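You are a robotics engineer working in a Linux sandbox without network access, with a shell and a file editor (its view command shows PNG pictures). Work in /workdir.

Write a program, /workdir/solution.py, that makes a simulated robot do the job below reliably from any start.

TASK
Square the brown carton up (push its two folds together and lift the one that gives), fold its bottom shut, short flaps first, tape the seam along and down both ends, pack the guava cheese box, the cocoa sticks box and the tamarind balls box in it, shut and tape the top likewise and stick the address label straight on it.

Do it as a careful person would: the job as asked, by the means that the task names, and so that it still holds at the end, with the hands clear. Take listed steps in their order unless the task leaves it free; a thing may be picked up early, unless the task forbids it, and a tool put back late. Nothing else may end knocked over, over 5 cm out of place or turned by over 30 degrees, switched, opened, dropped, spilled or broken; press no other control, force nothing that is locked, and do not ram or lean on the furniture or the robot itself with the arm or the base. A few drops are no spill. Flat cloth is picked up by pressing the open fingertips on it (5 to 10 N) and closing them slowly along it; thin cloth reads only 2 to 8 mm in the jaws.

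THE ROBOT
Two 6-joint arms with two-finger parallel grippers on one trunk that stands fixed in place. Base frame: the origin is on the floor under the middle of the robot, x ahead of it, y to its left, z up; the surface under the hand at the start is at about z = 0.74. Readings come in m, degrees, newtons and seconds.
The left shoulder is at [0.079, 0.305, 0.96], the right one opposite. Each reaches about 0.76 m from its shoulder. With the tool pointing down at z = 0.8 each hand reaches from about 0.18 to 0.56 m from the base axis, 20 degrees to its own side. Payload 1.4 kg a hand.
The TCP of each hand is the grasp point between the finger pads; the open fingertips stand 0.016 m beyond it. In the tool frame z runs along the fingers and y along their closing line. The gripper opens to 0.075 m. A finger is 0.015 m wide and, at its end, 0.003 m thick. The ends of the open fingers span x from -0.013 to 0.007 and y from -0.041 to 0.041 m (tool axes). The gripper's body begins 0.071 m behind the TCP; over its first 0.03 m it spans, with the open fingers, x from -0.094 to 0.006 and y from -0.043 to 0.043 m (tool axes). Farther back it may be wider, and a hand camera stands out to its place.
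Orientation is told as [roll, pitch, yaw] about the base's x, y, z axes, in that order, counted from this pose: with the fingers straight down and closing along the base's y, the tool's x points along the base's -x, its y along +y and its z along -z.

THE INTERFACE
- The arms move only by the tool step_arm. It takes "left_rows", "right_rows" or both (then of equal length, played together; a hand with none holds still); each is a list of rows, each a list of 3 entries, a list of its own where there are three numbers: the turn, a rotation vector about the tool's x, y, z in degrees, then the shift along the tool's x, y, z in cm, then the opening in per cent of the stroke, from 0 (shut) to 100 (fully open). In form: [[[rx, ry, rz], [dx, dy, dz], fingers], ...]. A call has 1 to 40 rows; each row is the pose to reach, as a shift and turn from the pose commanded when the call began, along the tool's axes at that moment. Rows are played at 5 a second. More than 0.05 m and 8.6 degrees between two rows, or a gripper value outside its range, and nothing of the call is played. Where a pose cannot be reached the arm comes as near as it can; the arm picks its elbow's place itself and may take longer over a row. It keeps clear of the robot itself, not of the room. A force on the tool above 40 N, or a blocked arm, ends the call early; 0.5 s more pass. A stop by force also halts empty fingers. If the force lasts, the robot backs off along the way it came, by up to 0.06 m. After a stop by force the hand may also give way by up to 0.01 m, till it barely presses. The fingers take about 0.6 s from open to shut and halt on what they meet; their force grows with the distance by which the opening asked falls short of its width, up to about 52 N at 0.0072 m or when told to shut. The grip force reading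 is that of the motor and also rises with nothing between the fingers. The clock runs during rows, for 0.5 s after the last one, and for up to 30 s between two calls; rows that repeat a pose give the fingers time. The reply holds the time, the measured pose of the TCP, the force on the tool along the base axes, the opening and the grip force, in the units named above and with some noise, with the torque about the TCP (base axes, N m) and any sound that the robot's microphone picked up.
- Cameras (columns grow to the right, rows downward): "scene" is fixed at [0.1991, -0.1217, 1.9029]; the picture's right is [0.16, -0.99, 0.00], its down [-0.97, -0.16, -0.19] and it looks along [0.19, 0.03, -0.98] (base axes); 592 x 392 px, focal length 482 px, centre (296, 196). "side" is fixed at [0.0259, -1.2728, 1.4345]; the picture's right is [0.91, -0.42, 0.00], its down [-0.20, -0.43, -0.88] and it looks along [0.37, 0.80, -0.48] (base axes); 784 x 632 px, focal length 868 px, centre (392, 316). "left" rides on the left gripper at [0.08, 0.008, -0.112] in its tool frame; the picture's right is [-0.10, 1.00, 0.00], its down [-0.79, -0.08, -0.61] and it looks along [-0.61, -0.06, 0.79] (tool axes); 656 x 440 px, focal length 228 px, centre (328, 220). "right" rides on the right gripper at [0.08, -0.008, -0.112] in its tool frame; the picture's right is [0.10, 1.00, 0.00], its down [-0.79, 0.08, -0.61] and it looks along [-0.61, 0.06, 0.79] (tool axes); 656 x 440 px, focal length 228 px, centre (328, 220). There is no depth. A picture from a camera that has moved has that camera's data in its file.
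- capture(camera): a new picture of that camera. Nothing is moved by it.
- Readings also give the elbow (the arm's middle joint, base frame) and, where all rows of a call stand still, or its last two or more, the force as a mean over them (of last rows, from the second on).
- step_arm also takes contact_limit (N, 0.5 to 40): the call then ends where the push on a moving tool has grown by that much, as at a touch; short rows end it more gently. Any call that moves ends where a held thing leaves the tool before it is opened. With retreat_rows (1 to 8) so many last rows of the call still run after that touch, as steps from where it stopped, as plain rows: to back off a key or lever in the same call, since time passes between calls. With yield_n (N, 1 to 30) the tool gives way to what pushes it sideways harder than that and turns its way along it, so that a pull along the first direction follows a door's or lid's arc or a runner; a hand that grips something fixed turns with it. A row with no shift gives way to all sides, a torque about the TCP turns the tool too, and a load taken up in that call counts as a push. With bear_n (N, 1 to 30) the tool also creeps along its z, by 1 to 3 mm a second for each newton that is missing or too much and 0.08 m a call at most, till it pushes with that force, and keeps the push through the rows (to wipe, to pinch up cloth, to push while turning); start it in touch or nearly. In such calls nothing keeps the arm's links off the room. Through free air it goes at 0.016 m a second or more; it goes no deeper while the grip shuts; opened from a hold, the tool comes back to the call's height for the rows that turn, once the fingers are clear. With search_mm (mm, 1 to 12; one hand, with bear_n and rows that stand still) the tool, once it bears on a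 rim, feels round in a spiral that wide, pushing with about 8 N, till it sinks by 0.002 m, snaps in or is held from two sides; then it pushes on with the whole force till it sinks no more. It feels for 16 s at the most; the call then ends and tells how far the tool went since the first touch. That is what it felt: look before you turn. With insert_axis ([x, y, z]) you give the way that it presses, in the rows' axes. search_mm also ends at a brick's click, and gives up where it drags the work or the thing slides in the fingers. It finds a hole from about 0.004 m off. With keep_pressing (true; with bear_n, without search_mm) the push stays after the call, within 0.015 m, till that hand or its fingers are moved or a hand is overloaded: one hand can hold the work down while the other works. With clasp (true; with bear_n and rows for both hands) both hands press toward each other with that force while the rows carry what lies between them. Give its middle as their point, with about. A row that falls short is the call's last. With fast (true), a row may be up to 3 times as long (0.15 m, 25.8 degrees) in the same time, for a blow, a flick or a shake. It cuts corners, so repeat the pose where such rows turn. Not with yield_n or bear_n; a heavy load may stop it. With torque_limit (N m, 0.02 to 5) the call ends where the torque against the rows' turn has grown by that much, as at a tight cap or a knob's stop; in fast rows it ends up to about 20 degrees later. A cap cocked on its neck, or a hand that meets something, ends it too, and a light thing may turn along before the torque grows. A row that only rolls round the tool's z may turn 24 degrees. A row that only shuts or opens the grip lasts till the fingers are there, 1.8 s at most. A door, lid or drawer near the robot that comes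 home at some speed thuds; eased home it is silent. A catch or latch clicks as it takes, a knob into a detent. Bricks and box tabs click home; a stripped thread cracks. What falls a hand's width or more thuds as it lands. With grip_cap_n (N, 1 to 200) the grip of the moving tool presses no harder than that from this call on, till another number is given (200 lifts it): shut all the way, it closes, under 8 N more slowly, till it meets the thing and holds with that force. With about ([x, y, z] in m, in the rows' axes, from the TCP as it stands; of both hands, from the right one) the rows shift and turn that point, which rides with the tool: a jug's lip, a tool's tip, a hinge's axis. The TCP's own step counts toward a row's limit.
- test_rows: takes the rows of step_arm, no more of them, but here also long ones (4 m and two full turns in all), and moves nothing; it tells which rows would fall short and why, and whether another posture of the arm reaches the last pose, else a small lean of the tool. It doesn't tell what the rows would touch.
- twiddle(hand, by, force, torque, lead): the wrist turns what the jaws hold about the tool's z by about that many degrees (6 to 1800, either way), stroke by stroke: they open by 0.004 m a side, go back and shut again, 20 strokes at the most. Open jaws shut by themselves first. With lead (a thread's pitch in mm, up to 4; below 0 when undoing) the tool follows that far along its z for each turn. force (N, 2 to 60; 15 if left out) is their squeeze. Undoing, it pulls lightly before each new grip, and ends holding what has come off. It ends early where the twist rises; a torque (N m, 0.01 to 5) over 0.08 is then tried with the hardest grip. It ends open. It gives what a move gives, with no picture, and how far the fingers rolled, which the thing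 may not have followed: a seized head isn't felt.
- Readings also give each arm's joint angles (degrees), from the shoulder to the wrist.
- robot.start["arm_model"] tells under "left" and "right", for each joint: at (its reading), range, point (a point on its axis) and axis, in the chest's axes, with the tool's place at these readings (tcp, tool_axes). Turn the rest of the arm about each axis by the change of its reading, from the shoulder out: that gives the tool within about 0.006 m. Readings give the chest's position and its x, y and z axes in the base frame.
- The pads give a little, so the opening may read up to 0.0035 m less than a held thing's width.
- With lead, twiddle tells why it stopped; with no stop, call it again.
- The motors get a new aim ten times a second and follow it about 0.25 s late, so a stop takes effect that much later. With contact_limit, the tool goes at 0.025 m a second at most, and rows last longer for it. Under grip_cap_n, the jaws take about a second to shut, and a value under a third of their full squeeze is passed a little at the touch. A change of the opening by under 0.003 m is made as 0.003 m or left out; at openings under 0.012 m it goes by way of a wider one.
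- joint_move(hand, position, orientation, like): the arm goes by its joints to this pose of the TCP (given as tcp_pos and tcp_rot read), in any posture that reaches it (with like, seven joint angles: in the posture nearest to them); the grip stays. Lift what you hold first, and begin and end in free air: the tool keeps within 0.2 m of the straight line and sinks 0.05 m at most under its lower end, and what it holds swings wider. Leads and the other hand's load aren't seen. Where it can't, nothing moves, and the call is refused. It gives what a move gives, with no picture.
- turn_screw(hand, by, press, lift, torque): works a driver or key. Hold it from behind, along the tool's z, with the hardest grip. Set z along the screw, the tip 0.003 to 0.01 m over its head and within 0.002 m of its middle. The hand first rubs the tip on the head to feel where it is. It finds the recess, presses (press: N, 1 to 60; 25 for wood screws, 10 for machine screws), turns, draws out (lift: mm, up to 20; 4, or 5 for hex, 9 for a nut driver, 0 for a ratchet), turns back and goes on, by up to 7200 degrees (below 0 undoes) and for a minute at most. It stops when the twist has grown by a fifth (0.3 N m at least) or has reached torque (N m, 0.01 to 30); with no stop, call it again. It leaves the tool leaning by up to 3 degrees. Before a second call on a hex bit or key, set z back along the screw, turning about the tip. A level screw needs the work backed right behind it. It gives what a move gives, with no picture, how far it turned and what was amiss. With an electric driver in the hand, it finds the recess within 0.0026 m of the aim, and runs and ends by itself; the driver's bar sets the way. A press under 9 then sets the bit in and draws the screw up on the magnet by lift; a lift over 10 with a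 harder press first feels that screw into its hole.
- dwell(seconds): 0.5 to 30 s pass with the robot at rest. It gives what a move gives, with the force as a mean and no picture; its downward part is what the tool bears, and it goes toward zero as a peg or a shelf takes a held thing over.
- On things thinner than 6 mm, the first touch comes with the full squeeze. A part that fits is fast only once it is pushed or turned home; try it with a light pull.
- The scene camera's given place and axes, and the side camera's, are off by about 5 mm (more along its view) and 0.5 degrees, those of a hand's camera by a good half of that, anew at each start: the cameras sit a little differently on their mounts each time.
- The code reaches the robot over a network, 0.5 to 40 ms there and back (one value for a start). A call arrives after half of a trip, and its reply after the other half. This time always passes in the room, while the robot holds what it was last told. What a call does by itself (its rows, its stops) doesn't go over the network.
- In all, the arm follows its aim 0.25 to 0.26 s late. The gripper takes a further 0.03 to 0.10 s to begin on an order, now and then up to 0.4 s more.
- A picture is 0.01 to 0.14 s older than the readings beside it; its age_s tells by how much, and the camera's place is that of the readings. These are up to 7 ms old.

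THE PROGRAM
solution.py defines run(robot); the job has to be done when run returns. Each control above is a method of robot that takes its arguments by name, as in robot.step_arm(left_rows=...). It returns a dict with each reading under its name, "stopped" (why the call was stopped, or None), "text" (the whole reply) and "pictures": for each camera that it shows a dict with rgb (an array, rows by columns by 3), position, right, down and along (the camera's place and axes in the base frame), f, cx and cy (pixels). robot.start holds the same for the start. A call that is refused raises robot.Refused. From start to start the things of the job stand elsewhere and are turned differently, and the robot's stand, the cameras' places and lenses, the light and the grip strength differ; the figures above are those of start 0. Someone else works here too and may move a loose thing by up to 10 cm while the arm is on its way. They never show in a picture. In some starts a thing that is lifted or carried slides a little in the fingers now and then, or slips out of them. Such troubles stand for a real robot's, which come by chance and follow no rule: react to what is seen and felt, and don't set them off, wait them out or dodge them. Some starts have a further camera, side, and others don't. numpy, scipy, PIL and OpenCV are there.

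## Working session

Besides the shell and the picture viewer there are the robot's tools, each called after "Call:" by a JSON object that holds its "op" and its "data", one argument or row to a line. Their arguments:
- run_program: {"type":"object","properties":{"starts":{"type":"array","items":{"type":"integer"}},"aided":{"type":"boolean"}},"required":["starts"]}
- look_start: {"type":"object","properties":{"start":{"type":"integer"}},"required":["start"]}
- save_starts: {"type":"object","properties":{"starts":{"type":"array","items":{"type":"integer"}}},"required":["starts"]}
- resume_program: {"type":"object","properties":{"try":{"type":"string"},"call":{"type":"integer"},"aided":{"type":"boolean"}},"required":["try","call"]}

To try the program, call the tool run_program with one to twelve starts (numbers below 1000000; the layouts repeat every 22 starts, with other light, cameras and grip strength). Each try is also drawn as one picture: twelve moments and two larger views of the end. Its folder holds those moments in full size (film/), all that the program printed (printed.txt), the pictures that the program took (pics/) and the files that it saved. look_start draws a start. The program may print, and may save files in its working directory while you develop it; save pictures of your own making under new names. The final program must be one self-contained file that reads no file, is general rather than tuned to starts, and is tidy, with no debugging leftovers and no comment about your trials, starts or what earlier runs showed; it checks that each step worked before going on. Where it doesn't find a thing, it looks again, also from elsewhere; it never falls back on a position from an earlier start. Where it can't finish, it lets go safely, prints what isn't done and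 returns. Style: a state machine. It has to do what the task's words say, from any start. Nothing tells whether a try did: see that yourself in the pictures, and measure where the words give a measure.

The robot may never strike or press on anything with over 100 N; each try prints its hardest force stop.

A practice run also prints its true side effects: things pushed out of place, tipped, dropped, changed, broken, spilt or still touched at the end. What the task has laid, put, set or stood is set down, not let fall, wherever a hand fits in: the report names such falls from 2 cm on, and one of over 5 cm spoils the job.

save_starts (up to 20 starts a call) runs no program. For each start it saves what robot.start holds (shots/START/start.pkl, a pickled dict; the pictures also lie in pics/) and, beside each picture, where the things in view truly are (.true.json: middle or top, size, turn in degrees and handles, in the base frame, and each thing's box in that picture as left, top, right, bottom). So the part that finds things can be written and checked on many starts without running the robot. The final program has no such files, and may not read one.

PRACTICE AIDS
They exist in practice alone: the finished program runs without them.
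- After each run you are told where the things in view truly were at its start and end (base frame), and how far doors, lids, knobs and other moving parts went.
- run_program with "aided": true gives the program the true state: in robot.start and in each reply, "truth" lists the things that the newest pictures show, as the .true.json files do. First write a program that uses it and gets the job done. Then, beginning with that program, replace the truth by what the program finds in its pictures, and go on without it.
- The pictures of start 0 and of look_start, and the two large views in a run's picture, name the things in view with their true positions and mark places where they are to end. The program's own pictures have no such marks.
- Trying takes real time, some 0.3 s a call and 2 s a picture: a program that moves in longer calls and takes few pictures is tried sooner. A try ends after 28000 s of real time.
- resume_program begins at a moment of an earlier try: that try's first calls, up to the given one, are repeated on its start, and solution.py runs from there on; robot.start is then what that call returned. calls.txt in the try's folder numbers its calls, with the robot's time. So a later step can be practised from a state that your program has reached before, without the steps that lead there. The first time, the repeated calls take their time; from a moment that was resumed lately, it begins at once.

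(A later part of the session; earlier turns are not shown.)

Call:
{"op": "run_program", "data": {
  "starts": [32,33,34,35,36,38,39,40,43,52],
  "aided": true
}}

```text
start 32: the program ran to its end; ended at 1337 s after 842 calls; force stops 0; side effects: none; picture: runs/136_start32/film.png
truly, at the start (base frame, m): brown carton middle [0.503, -0.135, 0.742], turned -98.0 degrees; guava cheese box middle [0.367, 0.151, 0.756], turned -1.0 degrees; brown carton inside top [0.459, -0.129, 0.813], turned -98.0 degrees; cocoa sticks box middle [0.544, 0.039, 0.758], turned -3.0 degrees; tamarind balls box middle [0.49, 0.128, 0.759], turned -77.0 degrees; address label middle [0.571, 0.175, 0.815], turned -82.0 degrees; brown carton back bottom flap middle [0.399, -0.262, 0.751], turned to 0.0 degrees (shut 90.0, open 0.0); brown carton front bottom flap middle [0.418, -0.123, 0.742], turned to 0.0 degrees (shut 90.0, open 0.0); brown carton left bottom flap middle [0.426, -0.089, 0.748], turned to 0.0 degrees (shut 90.0, open 0.0); brown carton right bottom flap middle [0.398, -0.297, 0.744], turned to -0.0 degrees (shut 90.0, open 0.0); brown carton back wall middle [0.484, -0.273, 0.751], turned to 178.0 degrees (shut 90.0, open 0.0); brown carton left wall middle [0.508, -0.1, 0.748], turned to 2.0 degrees (shut 90.0, open 0.0); brown carton right wall middle [0.479, -0.308, 0.744], turned to 2.0 degrees (shut 90.0, open 0.0); brown carton back top flap middle [0.57, -0.285, 0.751], turned to 0.0 degrees (shut 90.0, open 0.0); brown carton front top flap middle [0.589, -0.146, 0.742], turned to 0.0 degrees (shut 90.0, open 0.0); brown carton left top flap middle [0.589, -0.111, 0.748], turned to 0.0 degrees (shut 90.0, open 0.0)
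truly, at the end (base frame, m): brown carton middle [0.508, -0.106, 0.792], turned -88.0 degrees; cocoa sticks box middle [0.433, -0.048, 0.765], turned 4.0 degrees; address label middle [0.4, -0.109, 0.845], turned -176.0 degrees; red tape gun middle [0.497, -0.459, 0.769], turned 20.0 degrees
truly, parts that move: brown carton back bottom flap turns from 90 (shut) to 0 (open) degrees: 0 at the start, -2.9 to 90.3 on the way, 90 at the end; brown carton front bottom flap turns from 90 (shut) to 0 (open) degrees: 0 at the start, 0 to 90.4 on the way, 90 at the end; brown carton left bottom flap turns from 90 (shut) to 0 (open) degrees: 0 at the start, 0 to 94.6 on the way, 89.7 at the end; brown carton right bottom flap turns from 90 (shut) to 0 (open) degrees: -0 at the start, -0 to 96.9 on the way, 89.7 at the end; brown carton back wall turns from 90 (shut) to 0 (open) degrees: 178 at the start, 45 to 178 on the way, 90 at the end; brown carton left wall turns from 90 (shut) to 0 (open) degrees: 2 at the start, 2 to 135 on the way, 90 at the end; brown carton right wall turns from 90 (shut) to 0 (open) degrees: 2 at the start, 2 to 135 on the way, 90 at the end; brown carton back top flap turns from 90 (shut) to 0 (open) degrees: 0 at the start, -4.1 to 90.3 on the way, 90.3 at the end

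start 33: the program ran to its end; ended at 1730 s after 1166 calls; force stops 0; side effects: parcel front top is still touched; parcel gun is still touched; picture: runs/136_start33/film.png
truly, at the start (base frame, m): guava cheese box middle [0.287, 0.057, 0.756], turned 58.0 degrees; brown carton inside top [0.359, -0.213, 0.813], turned -76.0 degrees; cocoa sticks box middle [0.369, -0.049, 0.758], turned 0.0 degrees; tamarind balls box middle [0.476, 0.006, 0.759], turned -87.0 degrees; address label middle [0.559, 0.033, 0.815], turned -96.0 degrees; brown carton front bottom flap middle [0.319, -0.223, 0.742], turned to 0.0 degrees (shut 90.0, open 0.0); brown carton left bottom flap middle [0.314, -0.188, 0.748], turned to 0.0 degrees (shut 90.0, open 0.0); brown carton back bottom flap middle [0.352, -0.359, 0.751], turned to 0.0 degrees (shut 90.0, open 0.0); brown carton left wall middle [0.394, -0.168, 0.748], turned to 2.0 degrees (shut 90.0, open 0.0); brown carton right bottom flap middle [0.364, -0.392, 0.744], turned to -0.0 degrees (shut 90.0, open 0.0); brown carton back wall middle [0.436, -0.338, 0.751], turned to 178.0 degrees (shut 90.0, open 0.0); brown carton left top flap middle [0.474, -0.148, 0.748], turned to 0.0 degrees (shut 90.0, open 0.0); brown carton front top flap middle [0.486, -0.181, 0.742], turned to 0.0 degrees (shut 90.0, open 0.0); brown carton back top flap middle [0.52, -0.317, 0.751], turned to 0.0 degrees (shut 90.0, open 0.0); brown carton right top flap middle [0.524, -0.352, 0.744], turned to -0.0 degrees (shut 90.0, open 0.0); red tape gun middle [0.406, -0.53, 0.769], turned 8.0 degrees
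truly, at the end (base frame, m): brown carton middle [0.313, -0.169, 0.792], turned 88.0 degrees; address label middle [0.559, 0.033, 0.815], turned -96.0 degrees; brown carton front top flap middle [0.349, -0.17, 0.843], turned to 90.3 degrees (shut 90.0, open 0.0); brown carton right top flap middle [0.387, -0.099, 0.839], turned to 90.0 degrees (shut 90.0, open 0.0); red tape gun middle [0.392, 0.087, 0.905], turned -91.0 degrees; brown carton back top flap middle [0.421, -0.17, 0.843], turned to 90.3 degrees (shut 90.0, open 0.0); brown carton right wall middle [0.388, -0.064, 0.792], turned to 89.2 degrees (shut 90.0, open 0.0); brown carton left top flap middle [0.382, -0.241, 0.839], turned to 90.0 degrees (shut 90.0, open 0.0); brown carton front bottom flap middle [0.349, -0.17, 0.742], turned to 90.0 degrees (shut 90.0, open 0.0); brown carton back wall middle [0.457, -0.172, 0.792], turned to 90.8 degrees (shut 90.0, open 0.0); brown carton left wall middle [0.382, -0.277, 0.792], turned to 89.2 degrees (shut 90.0, open 0.0); label feeder middle [0.597, 0.029, 0.777], turned -96.0 degrees
truly, parts that move: brown carton front bottom flap turns from 90 (shut) to 0 (open) degrees: 0 at the start, -1.8 to 90.3 on the way, 90 at the end; brown carton left bottom flap turns from 90 (shut) to 0 (open) degrees: 0 at the start, 0 to 91.9 on the way, 89.7 at the end; brown carton back bottom flap turns from 90 (shut) to 0 (open) degrees: 0 at the start, -4.7 to 90.3 on the way, 90 at the end; brown carton left wall turns from 90 (shut) to 0 (open) degrees: 2 at the start, 2 to 135 on the way, 89.2 at the end; brown carton right bottom flap turns from 90 (shut) to 0 (open) degrees: -0 at the start, -0 to 96.6 on the way, 89.7 at the end; brown carton back wall turns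 from 90 (shut) to 0 (open) degrees: 178 at the start, 45 to 178 on the way, 90.8 at the end; brown carton left top flap turns from 90 (shut) to 0 (open) degrees: 0 at the start, 0 to 93.5 on the way, 90 at the end; brown carton front top flap turns from 90 (shut) to 0 (open) degrees: 0 at the start, -2.1 to 90.4 on the way, 90.3 at the end

start 34: the program ran to its end; ended at 1437 s after 922 calls; force stops 0; side effects: none; picture: runs/136_start34/film.png
truly, at the start (base frame, m): guava cheese box middle [0.274, 0.069, 0.756], turned 112.0 degrees; brown carton inside top [0.434, -0.173, 0.813], turned 172.0 degrees; cocoa sticks box middle [0.53, 0.043, 0.758], turned -110.0 degrees; tamarind balls box middle [0.401, 0.091, 0.759], turned -72.0 degrees; address label middle [0.47, 0.216, 0.815], turned -74.0 degrees; brown carton back top flap middle [0.277, -0.283, 0.751], turned to 0.0 degrees (shut 90.0, open 0.0); brown carton front top flap middle [0.416, -0.303, 0.742], turned to 0.0 degrees (shut 90.0, open 0.0); brown carton back wall middle [0.289, -0.197, 0.751], turned to 178.0 degrees (shut 90.0, open 0.0); brown carton left top flap middle [0.451, -0.304, 0.748], turned to 0.0 degrees (shut 90.0, open 0.0); brown carton left wall middle [0.463, -0.222, 0.748], turned to 2.0 degrees (shut 90.0, open 0.0); brown carton right top flap middle [0.243, -0.274, 0.744], turned to -0.0 degrees (shut 90.0, open 0.0); brown carton back bottom flap middle [0.302, -0.112, 0.751], turned to 0.0 degrees (shut 90.0, open 0.0); brown carton front bottom flap middle [0.44, -0.132, 0.742], turned to 0.0 degrees (shut 90.0, open 0.0); brown carton left bottom flap middle [0.474, -0.14, 0.748], turned to 0.0 degrees (shut 90.0, open 0.0); label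 feeder middle [0.506, 0.227, 0.777], turned -74.0 degrees; red tape gun middle [0.409, -0.518, 0.769], turned -5.0 degrees
truly, at the end (base frame, m): brown carton middle [0.355, -0.113, 0.792], turned 92.0 degrees; guava cheese box middle [0.421, -0.167, 0.763], turned -1.0 degrees; brown carton inside top [0.427, -0.111, 0.748], turned 92.0 degrees; cocoa sticks box middle [0.426, -0.107, 0.761], turned 1.0 degrees; tamarind balls box middle [0.412, -0.054, 0.766], turned 5.0 degrees; address label middle [0.394, -0.105, 0.845], turned -176.0 degrees; red tape gun middle [0.408, -0.52, 0.769], turned -6.0 degrees
truly, parts that move: brown carton back top flap turns from 90 (shut) to 0 (open) degrees: 0 at the start, -1.9 to 90.3 on the way, 90.2 at the end; brown carton front top flap turns from 90 (shut) to 0 (open) degrees: 0 at the start, -4.1 to 90.3 on the way, 90.3 at the end; brown carton back wall turns from 90 (shut) to 0 (open) degrees: 178 at the start, 45 to 178 on the way, 91 at the end; brown carton left top flap turns from 90 (shut) to 0 (open) degrees: 0 at the start, 0 to 92.9 on the way, 89.9 at the end; brown carton left wall turns from 90 (shut) to 0 (open) degrees: 2 at the start, 2 to 135 on the way, 89 at the end; brown carton right top flap turns from 90 (shut) to 0 (open) degrees: -0 at the start, -0 to 90.1 on the way, 89.9 at the end; brown carton back bottom flap turns from 90 (shut) to 0 (open) degrees: 0 at the start, -8.1 to 90.3 on the way, 90 at the end; brown carton front bottom flap turns from 90 (shut) to 0 (open) degrees: 0 at the start, -1.8 to 90.4 on the way, 90 at the end

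start 35: the program ran to its end; ended at 1486 s after 904 calls; force stops 0; side effects: none; picture: runs/136_start35/film.png
truly, at the start (base frame, m): brown carton middle [0.295, -0.157, 0.742], turned -86.0 degrees; guava cheese box middle [0.229, 0.1, 0.756], turned -96.0 degrees; brown carton inside top [0.25, -0.16, 0.813], turned -86.0 degrees; cocoa sticks box middle [0.52, 0.011, 0.758], turned 7.0 degrees; tamarind balls box middle [0.325, 0.048, 0.759], turned -153.0 degrees; address label middle [0.329, 0.195, 0.815], turned -65.0 degrees; label feeder middle [0.363, 0.211, 0.777], turned -65.0 degrees; brown carton left top flap middle [0.375, -0.116, 0.748], turned to 0.0 degrees (shut 90.0, open 0.0); brown carton front top flap middle [0.381, -0.151, 0.742], turned to 0.0 degrees (shut 90.0, open 0.0); brown carton left wall middle [0.292, -0.121, 0.748], turned to 2.0 degrees (shut 90.0, open 0.0); brown carton back top flap middle [0.391, -0.29, 0.751], turned to 0.0 degrees (shut 90.0, open 0.0); brown carton back wall middle [0.305, -0.296, 0.751], turned to 178.0 degrees (shut 90.0, open 0.0); brown carton left bottom flap middle [0.21, -0.127, 0.748], turned to 0.0 degrees (shut 90.0, open 0.0); brown carton front bottom flap middle [0.209, -0.163, 0.742], turned to 0.0 degrees (shut 90.0, open 0.0); brown carton right top flap middle [0.389, -0.325, 0.744], turned to -0.0 degrees (shut 90.0, open 0.0); brown carton right wall middle [0.307, -0.331, 0.744], turned to 2.0 degrees (shut 90.0, open 0.0)
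truly, at the end (base frame, m): brown carton middle [0.352, -0.111, 0.792], turned 91.0 degrees; address label middle [0.329, 0.195, 0.815], turned -65.0 degrees; red tape gun middle [0.386, -0.54, 0.769], turned 13.0 degrees
truly, parts that move: brown carton left top flap turns from 90 (shut) to 0 (open) degrees: 0 at the start, 0 to 94.4 on the way, 90 at the end; brown carton front top flap turns from 90 (shut) to 0 (open) degrees: 0 at the start, -3.2 to 90.4 on the way, 90.3 at the end; brown carton left wall turns from 90 (shut) to 0 (open) degrees: 2 at the start, 2 to 135 on the way, 89.9 at the end; brown carton back top flap turns from 90 (shut) to 0 (open) degrees: 0 at the start, -3 to 90.3 on the way, 90.3 at the end; brown carton back wall turns from 90 (shut) to 0 (open) degrees: 178 at the start, 45 to 178 on the way, 90.1 at the end; brown carton left bottom flap turns from 90 (shut) to 0 (open) degrees: 0 at the start, 0 to 94.2 on the way, 89.7 at the end; brown carton front bottom flap turns from 90 (shut) to 0 (open) degrees: 0 at the start, 0 to 90.3 on the way, 90 at the end; brown carton right top flap turns from 90 (shut) to 0 (open) degrees: -0 at the start, -0 to 90.9 on the way, 90 at the end

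start 36: the program ran to its end; ended at 1254 s after 783 calls; force stops 0; side effects: none; picture: runs/136_start36/film.png
truly, at the start (base frame, m): brown carton middle [0.297, -0.304, 0.742], turned 4.0 degrees; guava cheese box middle [0.352, 0.073, 0.756], turned 157.0 degrees; brown carton inside top [0.3, -0.349, 0.813], turned 4.0 degrees; cocoa sticks box middle [0.397, -0.093, 0.758], turned 106.0 degrees; tamarind balls box middle [0.266, -0.063, 0.759], turned -131.0 degrees; address label middle [0.539, -0.002, 0.815], turned -53.0 degrees; brown carton left wall middle [0.262, -0.307, 0.748], turned to 2.0 degrees (shut 90.0, open 0.0); brown carton left bottom flap middle [0.267, -0.389, 0.748], turned to 0.0 degrees (shut 90.0, open 0.0); brown carton front bottom flap middle [0.303, -0.39, 0.742], turned to 0.0 degrees (shut 90.0, open 0.0); brown carton left top flap middle [0.256, -0.224, 0.748], turned to 0.0 degrees (shut 90.0, open 0.0); brown carton front top flap middle [0.291, -0.218, 0.742], turned to 0.0 degrees (shut 90.0, open 0.0); brown carton back wall middle [0.436, -0.295, 0.751], turned to 178.0 degrees (shut 90.0, open 0.0); brown carton back bottom flap middle [0.442, -0.381, 0.751], turned to 0.0 degrees (shut 90.0, open 0.0); brown carton back top flap middle [0.43, -0.209, 0.751], turned to 0.0 degrees (shut 90.0, open 0.0); brown carton right bottom flap middle [0.477, -0.375, 0.744], turned to -0.0 degrees (shut 90.0, open 0.0); brown carton right top flap middle [0.466, -0.21, 0.744], turned to -0.0 degrees (shut 90.0, open 0.0)
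truly, at the end (base frame, m): brown carton middle [0.348, -0.321, 0.792], turned 91.0 degrees; guava cheese box middle [0.407, -0.376, 0.763], turned 179.0 degrees; brown carton inside top [0.42, -0.32, 0.748], turned 91.0 degrees; cocoa sticks box middle [0.415, -0.317, 0.761], turned -178.0 degrees; tamarind balls box middle [0.396, -0.262, 0.766], turned 0.0 degrees; address label middle [0.386, -0.313, 0.845], turned -177.0 degrees; brown carton left top flap middle [0.421, -0.391, 0.839], turned to 90.0 degrees (shut 90.0, open 0.0); brown carton left wall middle [0.422, -0.427, 0.792], turned to 89.8 degrees (shut 90.0, open 0.0); brown carton front top flap middle [0.384, -0.321, 0.843], turned to 90.3 degrees (shut 90.0, open 0.0); red tape gun middle [0.424, -0.588, 0.769], turned 24.0 degrees; brown carton back top flap middle [0.456, -0.319, 0.843], turned to 90.2 degrees (shut 90.0, open 0.0); brown carton right top flap middle [0.419, -0.249, 0.839], turned to 90.0 degrees (shut 90.0, open 0.0); brown carton back wall middle [0.492, -0.319, 0.792], turned to 90.2 degrees (shut 90.0, open 0.0)
truly, parts that move: brown carton left wall turns from 90 (shut) to 0 (open) degrees: 2 at the start, 2 to 135 on the way, 89.8 at the end; brown carton left bottom flap turns from 90 (shut) to 0 (open) degrees: 0 at the start, 0 to 96.6 on the way, 89.7 at the end; brown carton front bottom flap turns from 90 (shut) to 0 (open) degrees: 0 at the start, 0 to 90.4 on the way, 90 at the end; brown carton left top flap turns from 90 (shut) to 0 (open) degrees: 0 at the start, 0 to 92.9 on the way, 90 at the end; brown carton front top flap turns from 90 (shut) to 0 (open) degrees: 0 at the start, -2.9 to 90.4 on the way, 90.3 at the end; brown carton back wall turns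 from 90 (shut) to 0 (open) degrees: 178 at the start, 45 to 178 on the way, 90.2 at the end; brown carton back bottom flap turns from 90 (shut) to 0 (open) degrees: 0 at the start, -1.4 to 90.3 on the way, 90 at the end; brown carton back top flap turns from 90 (shut) to 0 (open) degrees: 0 at the start, -1.8 to 90.3 on the way, 90.2 at the end

start 38: the program ran to its end; ended at 1272 s after 822 calls; force stops 0; side effects: none; picture: runs/136_start38/film.png
truly, at the start (base frame, m): guava cheese box middle [0.27, 0.143, 0.756], turned 119.0 degrees; brown carton inside top [0.491, -0.139, 0.813], turned -172.0 degrees; cocoa sticks box middle [0.549, 0.016, 0.758], turned 34.0 degrees; tamarind balls box middle [0.315, -0.01, 0.759], turned -165.0 degrees; address label middle [0.493, 0.14, 0.815], turned -90.0 degrees; brown carton back bottom flap middle [0.347, -0.118, 0.751], turned to 0.0 degrees (shut 90.0, open 0.0); brown carton right bottom flap middle [0.312, -0.127, 0.744], turned to -0.0 degrees (shut 90.0, open 0.0); brown carton back wall middle [0.359, -0.203, 0.751], turned to 178.0 degrees (shut 90.0, open 0.0); brown carton right wall middle [0.324, -0.208, 0.744], turned to 2.0 degrees (shut 90.0, open 0.0); brown carton back top flap middle [0.371, -0.289, 0.751], turned to 0.0 degrees (shut 90.0, open 0.0); brown carton right top flap middle [0.336, -0.29, 0.744], turned to -0.0 degrees (shut 90.0, open 0.0); brown carton front bottom flap middle [0.485, -0.098, 0.742], turned to 0.0 degrees (shut 90.0, open 0.0); brown carton left bottom flap middle [0.52, -0.097, 0.748], turned to 0.0 degrees (shut 90.0, open 0.0); brown carton left wall middle [0.532, -0.179, 0.748], turned to 2.0 degrees (shut 90.0, open 0.0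); brown carton front top flap middle [0.509, -0.269, 0.742], turned to 0.0 degrees (shut 90.0, open 0.0); label feeder middle [0.531, 0.14, 0.777], turned -90.0 degrees
truly, at the end (base frame, m): brown carton middle [0.356, -0.109, 0.792], turned 91.0 degrees; guava cheese box middle [0.416, -0.167, 0.763], turned -3.0 degrees; brown carton inside top [0.427, -0.109, 0.748], turned 91.0 degrees; cocoa sticks box middle [0.423, -0.108, 0.761], turned 2.0 degrees; tamarind balls box middle [0.408, -0.052, 0.766], turned -178.0 degrees; address label middle [0.394, -0.106, 0.845], turned -178.0 degrees; red tape gun middle [0.453, -0.546, 0.769], turned 9.0 degrees
truly, parts that move: brown carton back bottom flap turns from 90 (shut) to 0 (open) degrees: 0 at the start, -1.3 to 90.3 on the way, 90 at the end; brown carton right bottom flap turns from 90 (shut) to 0 (open) degrees: -0 at the start, -0 to 97.2 on the way, 89.7 at the end; brown carton back wall turns from 90 (shut) to 0 (open) degrees: 178 at the start, 45 to 178 on the way, 90.1 at the end; brown carton right wall turns from 90 (shut) to 0 (open) degrees: 2 at the start, 2 to 135 on the way, 89.9 at the end; brown carton back top flap turns from 90 (shut) to 0 (open) degrees: 0 at the start, -2.1 to 90.3 on the way, 90.2 at the end; brown carton right top flap turns from 90 (shut) to 0 (open) degrees: -0 at the start, -0.4 to 93.3 on the way, 90 at the end; brown carton front bottom flap turns from 90 (shut) to 0 (open) degrees: 0 at the start, 0 to 90.4 on the way, 90 at the end; brown carton left bottom flap turns from 90 (shut) to 0 (open) degrees: 0 at the start, 0 to 95.3 on the way, 89.7 at the end

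start 39: the program ran to its end; ended at 1404 s after 885 calls; force stops 0; side effects: none; picture: runs/136_start39/film.png
truly, at the start (base frame, m): guava cheese box middle [0.254, 0.234, 0.756], turned -88.0 degrees; brown carton inside top [0.349, -0.131, 0.813], turned -64.0 degrees; cocoa sticks box middle [0.453, 0.109, 0.758], turned -4.0 degrees; tamarind balls box middle [0.217, 0.085, 0.759], turned 129.0 degrees; address label middle [0.396, 0.215, 0.815], turned -75.0 degrees; brown carton left bottom flap middle [0.3, -0.116, 0.748], turned to 0.0 degrees (shut 90.0, open 0.0); brown carton left wall middle [0.374, -0.08, 0.748], turned to 2.0 degrees (shut 90.0, open 0.0); brown carton front bottom flap middle [0.311, -0.149, 0.742], turned to 0.0 degrees (shut 90.0, open 0.0); brown carton left top flap middle [0.448, -0.044, 0.748], turned to 0.0 degrees (shut 90.0, open 0.0); brown carton front top flap middle [0.467, -0.074, 0.742], turned to 0.0 degrees (shut 90.0, open 0.0); brown carton back bottom flap middle [0.372, -0.275, 0.751], turned to 0.0 degrees (shut 90.0, open 0.0); brown carton back wall middle [0.45, -0.237, 0.751], turned to 178.0 degrees (shut 90.0, open 0.0); brown carton right bottom flap middle [0.391, -0.305, 0.744], turned to -0.0 degrees (shut 90.0, open 0.0); brown carton right wall middle [0.465, -0.269, 0.744], turned to 2.0 degrees (shut 90.0, open 0.0); brown carton back top flap middle [0.528, -0.2, 0.751], turned to 0.0 degrees (shut 90.0, open 0.0); brown carton right top flap middle [0.539, -0.233, 0.744], turned to -0.0 degrees (shut 90.0, open 0.0)
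truly, at the end (base frame, m): brown carton middle [0.346, -0.158, 0.792], turned 92.0 degrees; address label middle [0.381, -0.148, 0.845], turned -177.0 degrees; red tape gun middle [0.32, -0.508, 0.769], turned 18.0 degrees
truly, parts that move: brown carton left bottom flap turns from 90 (shut) to 0 (open) degrees: 0 at the start, 0 to 94.1 on the way, 89.7 at the end; brown carton left wall turns from 90 (shut) to 0 (open) degrees: 2 at the start, 2 to 135 on the way, 89.7 at the end; brown carton front bottom flap turns from 90 (shut) to 0 (open) degrees: 0 at the start, 0 to 90.4 on the way, 90 at the end; brown carton left top flap turns from 90 (shut) to 0 (open) degrees: 0 at the start, 0 to 94.8 on the way, 89.9 at the end; brown carton front top flap turns from 90 (shut) to 0 (open) degrees: 0 at the start, -7.9 to 90.3 on the way, 90.3 at the end; brown carton back bottom flap turns from 90 (shut) to 0 (open) degrees: 0 at the start, -1.5 to 90.3 on the way, 90 at the end; brown carton back wall turns from 90 (shut) to 0 (open) degrees: 178 at the start, 45 to 178 on the way, 90.3 at the end; brown carton right bottom flap turns from 90 (shut) to 0 (open) degrees: -0 at the start, -0 to 100.1 on the way, 89.7 at the end

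start 40: the program ran to its end; ended at 1368 s after 861 calls; force stops 0; side effects: none; picture: runs/136_start40/film.png
truly, at the start (base frame, m): brown carton middle [0.368, -0.247, 0.742], turned -47.0 degrees; guava cheese box middle [0.383, 0.095, 0.756], turned -31.0 degrees; brown carton inside top [0.336, -0.277, 0.813], turned -47.0 degrees; cocoa sticks box middle [0.463, -0.086, 0.758], turned 2.0 degrees; tamarind balls box middle [0.324, -0.023, 0.759], turned 56.0 degrees; address label middle [0.601, -0.003, 0.815], turned -91.0 degrees; brown carton front bottom flap middle [0.305, -0.306, 0.742], turned to 0.0 degrees (shut 90.0, open 0.0); brown carton left bottom flap middle [0.284, -0.278, 0.748], turned to 0.0 degrees (shut 90.0, open 0.0); brown carton back bottom flap middle [0.401, -0.408, 0.751], turned to 0.0 degrees (shut 90.0, open 0.0); brown carton left wall middle [0.344, -0.221, 0.748], turned to 2.0 degrees (shut 90.0, open 0.0); brown carton right bottom flap middle [0.428, -0.431, 0.744], turned to -0.0 degrees (shut 90.0, open 0.0); brown carton back wall middle [0.464, -0.349, 0.751], turned to 178.0 degrees (shut 90.0, open 0.0); brown carton right wall middle [0.488, -0.375, 0.744], turned to 2.0 degrees (shut 90.0, open 0.0); brown carton left top flap middle [0.404, -0.165, 0.748], turned to 0.0 degrees (shut 90.0, open 0.0); brown carton front top flap middle [0.431, -0.188, 0.742], turned to 0.0 degrees (shut 90.0, open 0.0); brown carton back top flap middle [0.527, -0.29, 0.751], turned to 0.0 degrees (shut 90.0, open 0.0)
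truly, at the end (base frame, m): brown carton middle [0.329, -0.113, 0.792], turned 91.0 degrees; guava cheese box middle [0.39, -0.166, 0.763], turned -1.0 degrees; brown carton inside top [0.4, -0.111, 0.748], turned 91.0 degrees; cocoa sticks box middle [0.397, -0.11, 0.761], turned 1.0 degrees; tamarind balls box middle [0.382, -0.057, 0.766], turned 2.0 degrees; address label middle [0.363, -0.111, 0.845], turned -178.0 degrees; red tape gun middle [0.505, -0.603, 0.769], turned 7.0 degrees
truly, parts that move: brown carton front bottom flap turns from 90 (shut) to 0 (open) degrees: 0 at the start, 0 to 90.3 on the way, 90 at the end; brown carton left bottom flap turns from 90 (shut) to 0 (open) degrees: 0 at the start, 0 to 94.4 on the way, 89.7 at the end; brown carton back bottom flap turns from 90 (shut) to 0 (open) degrees: 0 at the start, -1.4 to 90.3 on the way, 90 at the end; brown carton left wall turns from 90 (shut) to 0 (open) degrees: 2 at the start, 2 to 135 on the way, 89.7 at the end; brown carton right bottom flap turns from 90 (shut) to 0 (open) degrees: -0 at the start, -0 to 98.2 on the way, 89.7 at the end; brown carton back wall turns from 90 (shut) to 0 (open) degrees: 178 at the start, 45 to 178 on the way, 90.3 at the end; brown carton right wall turns from 90 (shut) to 0 (open) degrees: 2 at the start, 2 to 135 on the way, 89.7 at the end; brown carton left top flap turns from 90 (shut) to 0 (open) degrees: 0 at the start, 0 to 94.7 on the way, 90 at the end

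start 43: the program ran to its end; ended at 1752 s after 1042 calls; force stops 0; side effects: none; picture: runs/136_start43/film.png
truly, at the start (base frame, m): brown carton middle [0.459, -0.255, 0.742], turned -124.0 degrees; guava cheese box middle [0.38, 0.028, 0.756], turned 83.0 degrees; brown carton inside top [0.423, -0.23, 0.813], turned -124.0 degrees; cocoa sticks box middle [0.522, -0.036, 0.758], turned 163.0 degrees; tamarind balls box middle [0.335, 0.164, 0.759], turned -99.0 degrees; address label middle [0.487, 0.126, 0.815], turned -76.0 degrees; brown carton front bottom flap middle [0.388, -0.207, 0.742], turned to 0.0 degrees (shut 90.0, open 0.0); brown carton left bottom flap middle [0.411, -0.18, 0.748], turned to 0.0 degrees (shut 90.0, open 0.0); brown carton back bottom flap middle [0.309, -0.322, 0.751], turned to 0.0 degrees (shut 90.0, open 0.0); brown carton right bottom flap middle [0.292, -0.353, 0.744], turned to -0.0 degrees (shut 90.0, open 0.0); brown carton left wall middle [0.479, -0.226, 0.748], turned to 2.0 degrees (shut 90.0, open 0.0); brown carton back wall middle [0.38, -0.371, 0.751], turned to 178.0 degrees (shut 90.0, open 0.0); brown carton front top flap middle [0.531, -0.304, 0.742], turned to 0.0 degrees (shut 90.0, open 0.0); brown carton left top flap middle [0.547, -0.273, 0.748], turned to 0.0 degrees (shut 90.0, open 0.0); brown carton back top flap middle [0.451, -0.42, 0.751], turned to 0.0 degrees (shut 90.0, open 0.0); label feeder middle [0.524, 0.135, 0.777], turned -76.0 degrees
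truly, at the end (base frame, m): brown carton middle [0.361, -0.171, 0.792], turned 90.0 degrees; guava cheese box middle [0.42, -0.169, 0.759], turned 1.0 degrees; brown carton inside top [0.432, -0.171, 0.748], turned 90.0 degrees; cocoa sticks box middle [0.431, -0.111, 0.765], turned -177.0 degrees; tamarind balls box middle [0.409, -0.226, 0.766], turned 179.0 degrees; address label middle [0.399, -0.168, 0.845], turned -179.0 degrees; red tape gun middle [0.452, -0.585, 0.769], turned 24.0 degrees
truly, parts that move: brown carton front bottom flap turns from 90 (shut) to 0 (open) degrees: 0 at the start, -1.8 to 90.4 on the way, 90 at the end; brown carton left bottom flap turns from 90 (shut) to 0 (open) degrees: 0 at the start, 0 to 93.7 on the way, 89.7 at the end; brown carton back bottom flap turns from 90 (shut) to 0 (open) degrees: 0 at the start, -1.2 to 90.3 on the way, 90 at the end; brown carton right bottom flap turns from 90 (shut) to 0 (open) degrees: -0 at the start, -0 to 98.3 on the way, 89.7 at the end; brown carton left wall turns from 90 (shut) to 0 (open) degrees: 2 at the start, 2 to 135 on the way, 88.6 at the end; brown carton back wall turns from 90 (shut) to 0 (open) degrees: 178 at the start, 45 to 178 on the way, 91.4 at the end; brown carton front top flap turns from 90 (shut) to 0 (open) degrees: 0 at the start, -1.8 to 90.3 on the way, 90.3 at the end; brown carton left top flap turns from 90 (shut) to 0 (open) degrees: 0 at the start, 0 to 92.4 on the way, 89.9 at the end

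start 52: the program ran to its end; ended at 1036 s after 623 calls; force stops 0; side effects: parcel tamarind on the floor; parcel tamarind was dropped, not set down; tamarind balls box was let fall 73 cm into its place; picture: runs/136_start52/film.png
truly, at the start (base frame, m): brown carton middle [0.468, -0.128, 0.742], turned 7.0 degrees; guava cheese box middle [0.415, 0.228, 0.756], turned -167.0 degrees; brown carton inside top [0.473, -0.173, 0.813], turned 7.0 degrees; cocoa sticks box middle [0.42, 0.352, 0.758], turned 148.0 degrees; tamarind balls box middle [0.46, 0.125, 0.759], turned 89.0 degrees; address label middle [0.533, 0.213, 0.815], turned -94.0 degrees; brown carton left top flap middle [0.423, -0.051, 0.748], turned to 0.0 degrees (shut 90.0, open 0.0); brown carton left wall middle [0.433, -0.133, 0.748], turned to 2.0 degrees (shut 90.0, open 0.0); brown carton front top flap middle [0.457, -0.043, 0.742], turned to 0.0 degrees (shut 90.0, open 0.0); brown carton left bottom flap middle [0.443, -0.214, 0.748], turned to 0.0 degrees (shut 90.0, open 0.0); brown carton front bottom flap middle [0.478, -0.214, 0.742], turned to 0.0 degrees (shut 90.0, open 0.0); brown carton back top flap middle [0.596, -0.026, 0.751], turned to 0.0 degrees (shut 90.0, open 0.0); brown carton back wall middle [0.607, -0.111, 0.751], turned to 178.0 degrees (shut 90.0, open 0.0)
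truly, at the end (base frame, m): 
truly, parts that move: brown carton left top flap turns from 90 (shut) to 0 (open) degrees: 0 at the start, 0 to 0.4 on the way, 0.4 at the end; brown carton left wall turns from 90 (shut) to 0 (open) degrees: 2 at the start, 2 to 135 on the way, 89.6 at the end; brown carton front top flap turns from 90 (shut) to 0 (open) degrees: 0 at the start, -4.1 to 5.7 on the way, 1.3 at the end; brown carton left bottom flap turns from 90 (shut) to 0 (open) degrees: 0 at the start, 0 to 94.8 on the way, 89.8 at the end; brown carton front bottom flap turns from 90 (shut) to 0 (open) degrees: 0 at the start, 0 to 90.4 on the way, 90.1 at the end; brown carton back top flap turns from 90 (shut) to 0 (open) degrees: 0 at the start, -1.7 to 5.5 on the way, -0.1 at the end; brown carton back wall turns from 90 (shut) to 0 (open) degrees: 178 at the start, 45 to 178 on the way, 90.4 at the end; brown carton right top flap turns from 90 (shut) to 0 (open) degrees: -0 at the start, -0 to 31.8 on the way, 14.8 at the end
```

```bash
cd /workdir && B=2 H=3 ./T
```

```text
== 32: Done. [842] t=1336 end, real 1845 cpu 220 
 [507] stopped in row 3 (left hand): the held thing left the tool
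 [538] stopped in row 3 (left hand): the held thing left the tool
 [499] tamar .71 [.482 .129] -78.1 | [.49 .128 -77]
 TROUBLE: stopped in row 3 (left hand): the held thing left the tool [pack:2305, set_aside:2285, carry_box:1436, ]
 TROUBLE: stopped in row 3 (left hand): the held thing left the tool [pack:2305, set_aside:2285, carry_box:1436, ]
== 33:  [1166] peek trouble [.385 -.17 .792] 88 [1166] t=1730 end, real 2855 cpu 478 
 [104] stopped in row 1 (right hand): the held thing left the tool
 [753] right hand out of reach, approached as far as the arm can: row 2 (row 2: the arm would meet the robots body; short by .004 m and .0 degrees)
 [754] right hand out of reach, approached as far as the arm can: row 3 (row 3: the arm would meet the robots body; short by .006 m and 1.0 degrees)
 [95] tamar .86 [.48 -0] -87.8 | [.476 .006 -87]
 TROUBLE: stopped in row 1 (right hand): the held thing left the tool [make_room:1823, keep_clear:1833, set_aside:2285, carry_box:1438, put_down:1408, travel:1100, ]
 TROUBLE: right hand out of reach, approached as far as the arm can: row 1 (row 1: the arm would meet the robots body; short by .011 m and 4.0 degrees) [tape:22
 TROUBLE: right hand out of reach, approached as far as the arm can: row 1 (row 1: the arm would meet the robots body; short by .011 m and 5.0 degrees) [tape:22
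 TROUBLE: left hand out of reach, approached as far as the arm can: row 1 (row 1: the arm would meet the other arm; short by .03 m and 6.0 degrees) [tape:2251, 
 TROUBLE: right hand out of reach, approached as far as the arm can: row 1 (row 1: the arm would meet the other arm; short by .013 m and 2.0 degrees) [tape:2253
== 34: Done. [922] t=1437 end, real 1828 cpu 198 
 again: the cocoa sticks box has moved
 [110] stopped in row 3 (left hand): the held thing left the tool
 [102] cocoa .90 [.597 .113] 70.6 | [.597 .11 -110]
 TROUBLE: stopped in row 3 (left hand): the held thing left the tool [make_room:1823, keep_clear:1833, set_aside:2285, carry_box:1436, ]
== 35: Not done: lay the label on; press the la [904] t=1486 end, real 1969 cpu 265 
 [220] brown LOST .16 [.419 -.124] -99.6 | [.417 -.076 .814] -100.0 w92.4 b 0 0 -0 0 top 0 _ -0 0
 [522] tamar LOST .15 [.31 .06] 60.0 | [.305 .068 -120]
 [541] tamar LOST .56 [.312 .067] 60.3 | [.305 .068 -120]
 [803] label .93 [.375 .214] 24.8 | 
 [814] brown .87 [.432 -.11] -89.3 | [.424 -.11 .792] 91.0 w89.9 b _ 90 90 90 top 90 90 90 90
 TROUBLE: the label is not in the hand [lay_label:2390]
 TROUBLE: the label is not in the hand [lay_label:2390]
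 TROUBLE: the label is not in the hand [lay_label:2390]
 TROUBLE: the label is not in the hand [lay_label:2390]
== 36: Done. [783] t=1254 end, real 1792 cpu 194 
 [199] brown .78 [.401 -.219] -108.8 | [.395 -.221 .814] -109.0 w91.8 b 0 0 -0 0 top 0 _ -0 0
 shape .78 [.4 -.219] -109 92 0 1 1 1 -2 0 -1 0
 TROUBLE: the left hand does not reach the fold [square:1917, bring_back:1932, stop_fold:1942]
== 38: Done. [822] t=1272 end, real 1864 cpu 240 
== 39: Done. [885] t=1404 end, real 1762 cpu 148 
 [494] tamar LOST .55 [.327 .082] 59.4 | [.318 .085 -120]
 [510] tamar LOST .43 [.326 .085] 59.7 | [.318 .085 -120]
 [801] label .90 [.442 .224] 14.9 | 
 [812] brown .87 [.426 -.105] -88.5 | [.419 -.102 .792] 92.0 w89.7 b _ 90 90 90 top 90 90 90 90
 TROUBLE: the label is not in the hand [lay_label:2390]
== 40: Done. [861] t=1368 end, real 2051 cpu 369 
 [545] tamar LOST .10 [.27 .14] 60.0 | [.275 .136 59]
 [561] tamar LOST .50 [.27 .137] 60.6 | [.275 .136 59]
== 43: Done. [1042] t=1752 end, real 2197 cpu 250 
 [288] stopped in row 8 (right hand): the held thing left the tool
 [371] stopped in row 6 (right hand): the held thing left the tool
== 52:  [623] peek trouble None None w_ b _ _ _ [623] t=1034 end, real 1308 cpu 153 
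 [511] tamar LOST .17 [.371 .079] 60.3 | [.358 .082 60]
 [527] tamar LOST .41 [.369 .079] 59.0 | [.358 .082 60]
 [544] stopped in row 5 (right hand): the held thing left the tool
 [199] brown .93 [.439 -.055] -96.7 | [.43 -.053 .814] -96.0 w91.8 b 0 0 0 0 top 0 _ -0 0
 shape .93 [.439 -.055] -96 92 -2 -0 -2 1 -0 0 0 -1
 TROUBLE: the left hand does not reach the fold [square:1917, bring_back:1932, stop_fold:1942]
 TROUBLE: stopped in row 5 (right hand): the held thing left the tool [pack:2309, ]
 TROUBLE: the tamarind balls box is not to be seen [pack:2308, take:1333, approach:1306, find:1290]
 TROUBLE: the tamarind balls box is not to be seen [pack:2308, take:1333, approach:1306, find:1290]
 TROUBLE: the tamarind balls box is not to be seen [pack:2308, take:1333, approach:1306, find:1290]
```

```bash
cd /workdir && wc -l parts/*.py && ls runs | tail -12 && cat cfg.json
```

```text
   180 parts/a_geometry.py
   157 parts/b_arm.py
   226 parts/c_things.py
   260 parts/d_vision.py
   150 parts/e_world.py
   230 parts/f_rig.py
   477 parts/g_skills.py
   778 parts/h_job.py
  2458 total
134_start27
135_start27
136_start32
136_start33
136_start34
136_start35
136_start36
136_start38
136_start39
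136_start40
136_start43
136_start52
{"fails":4}
```

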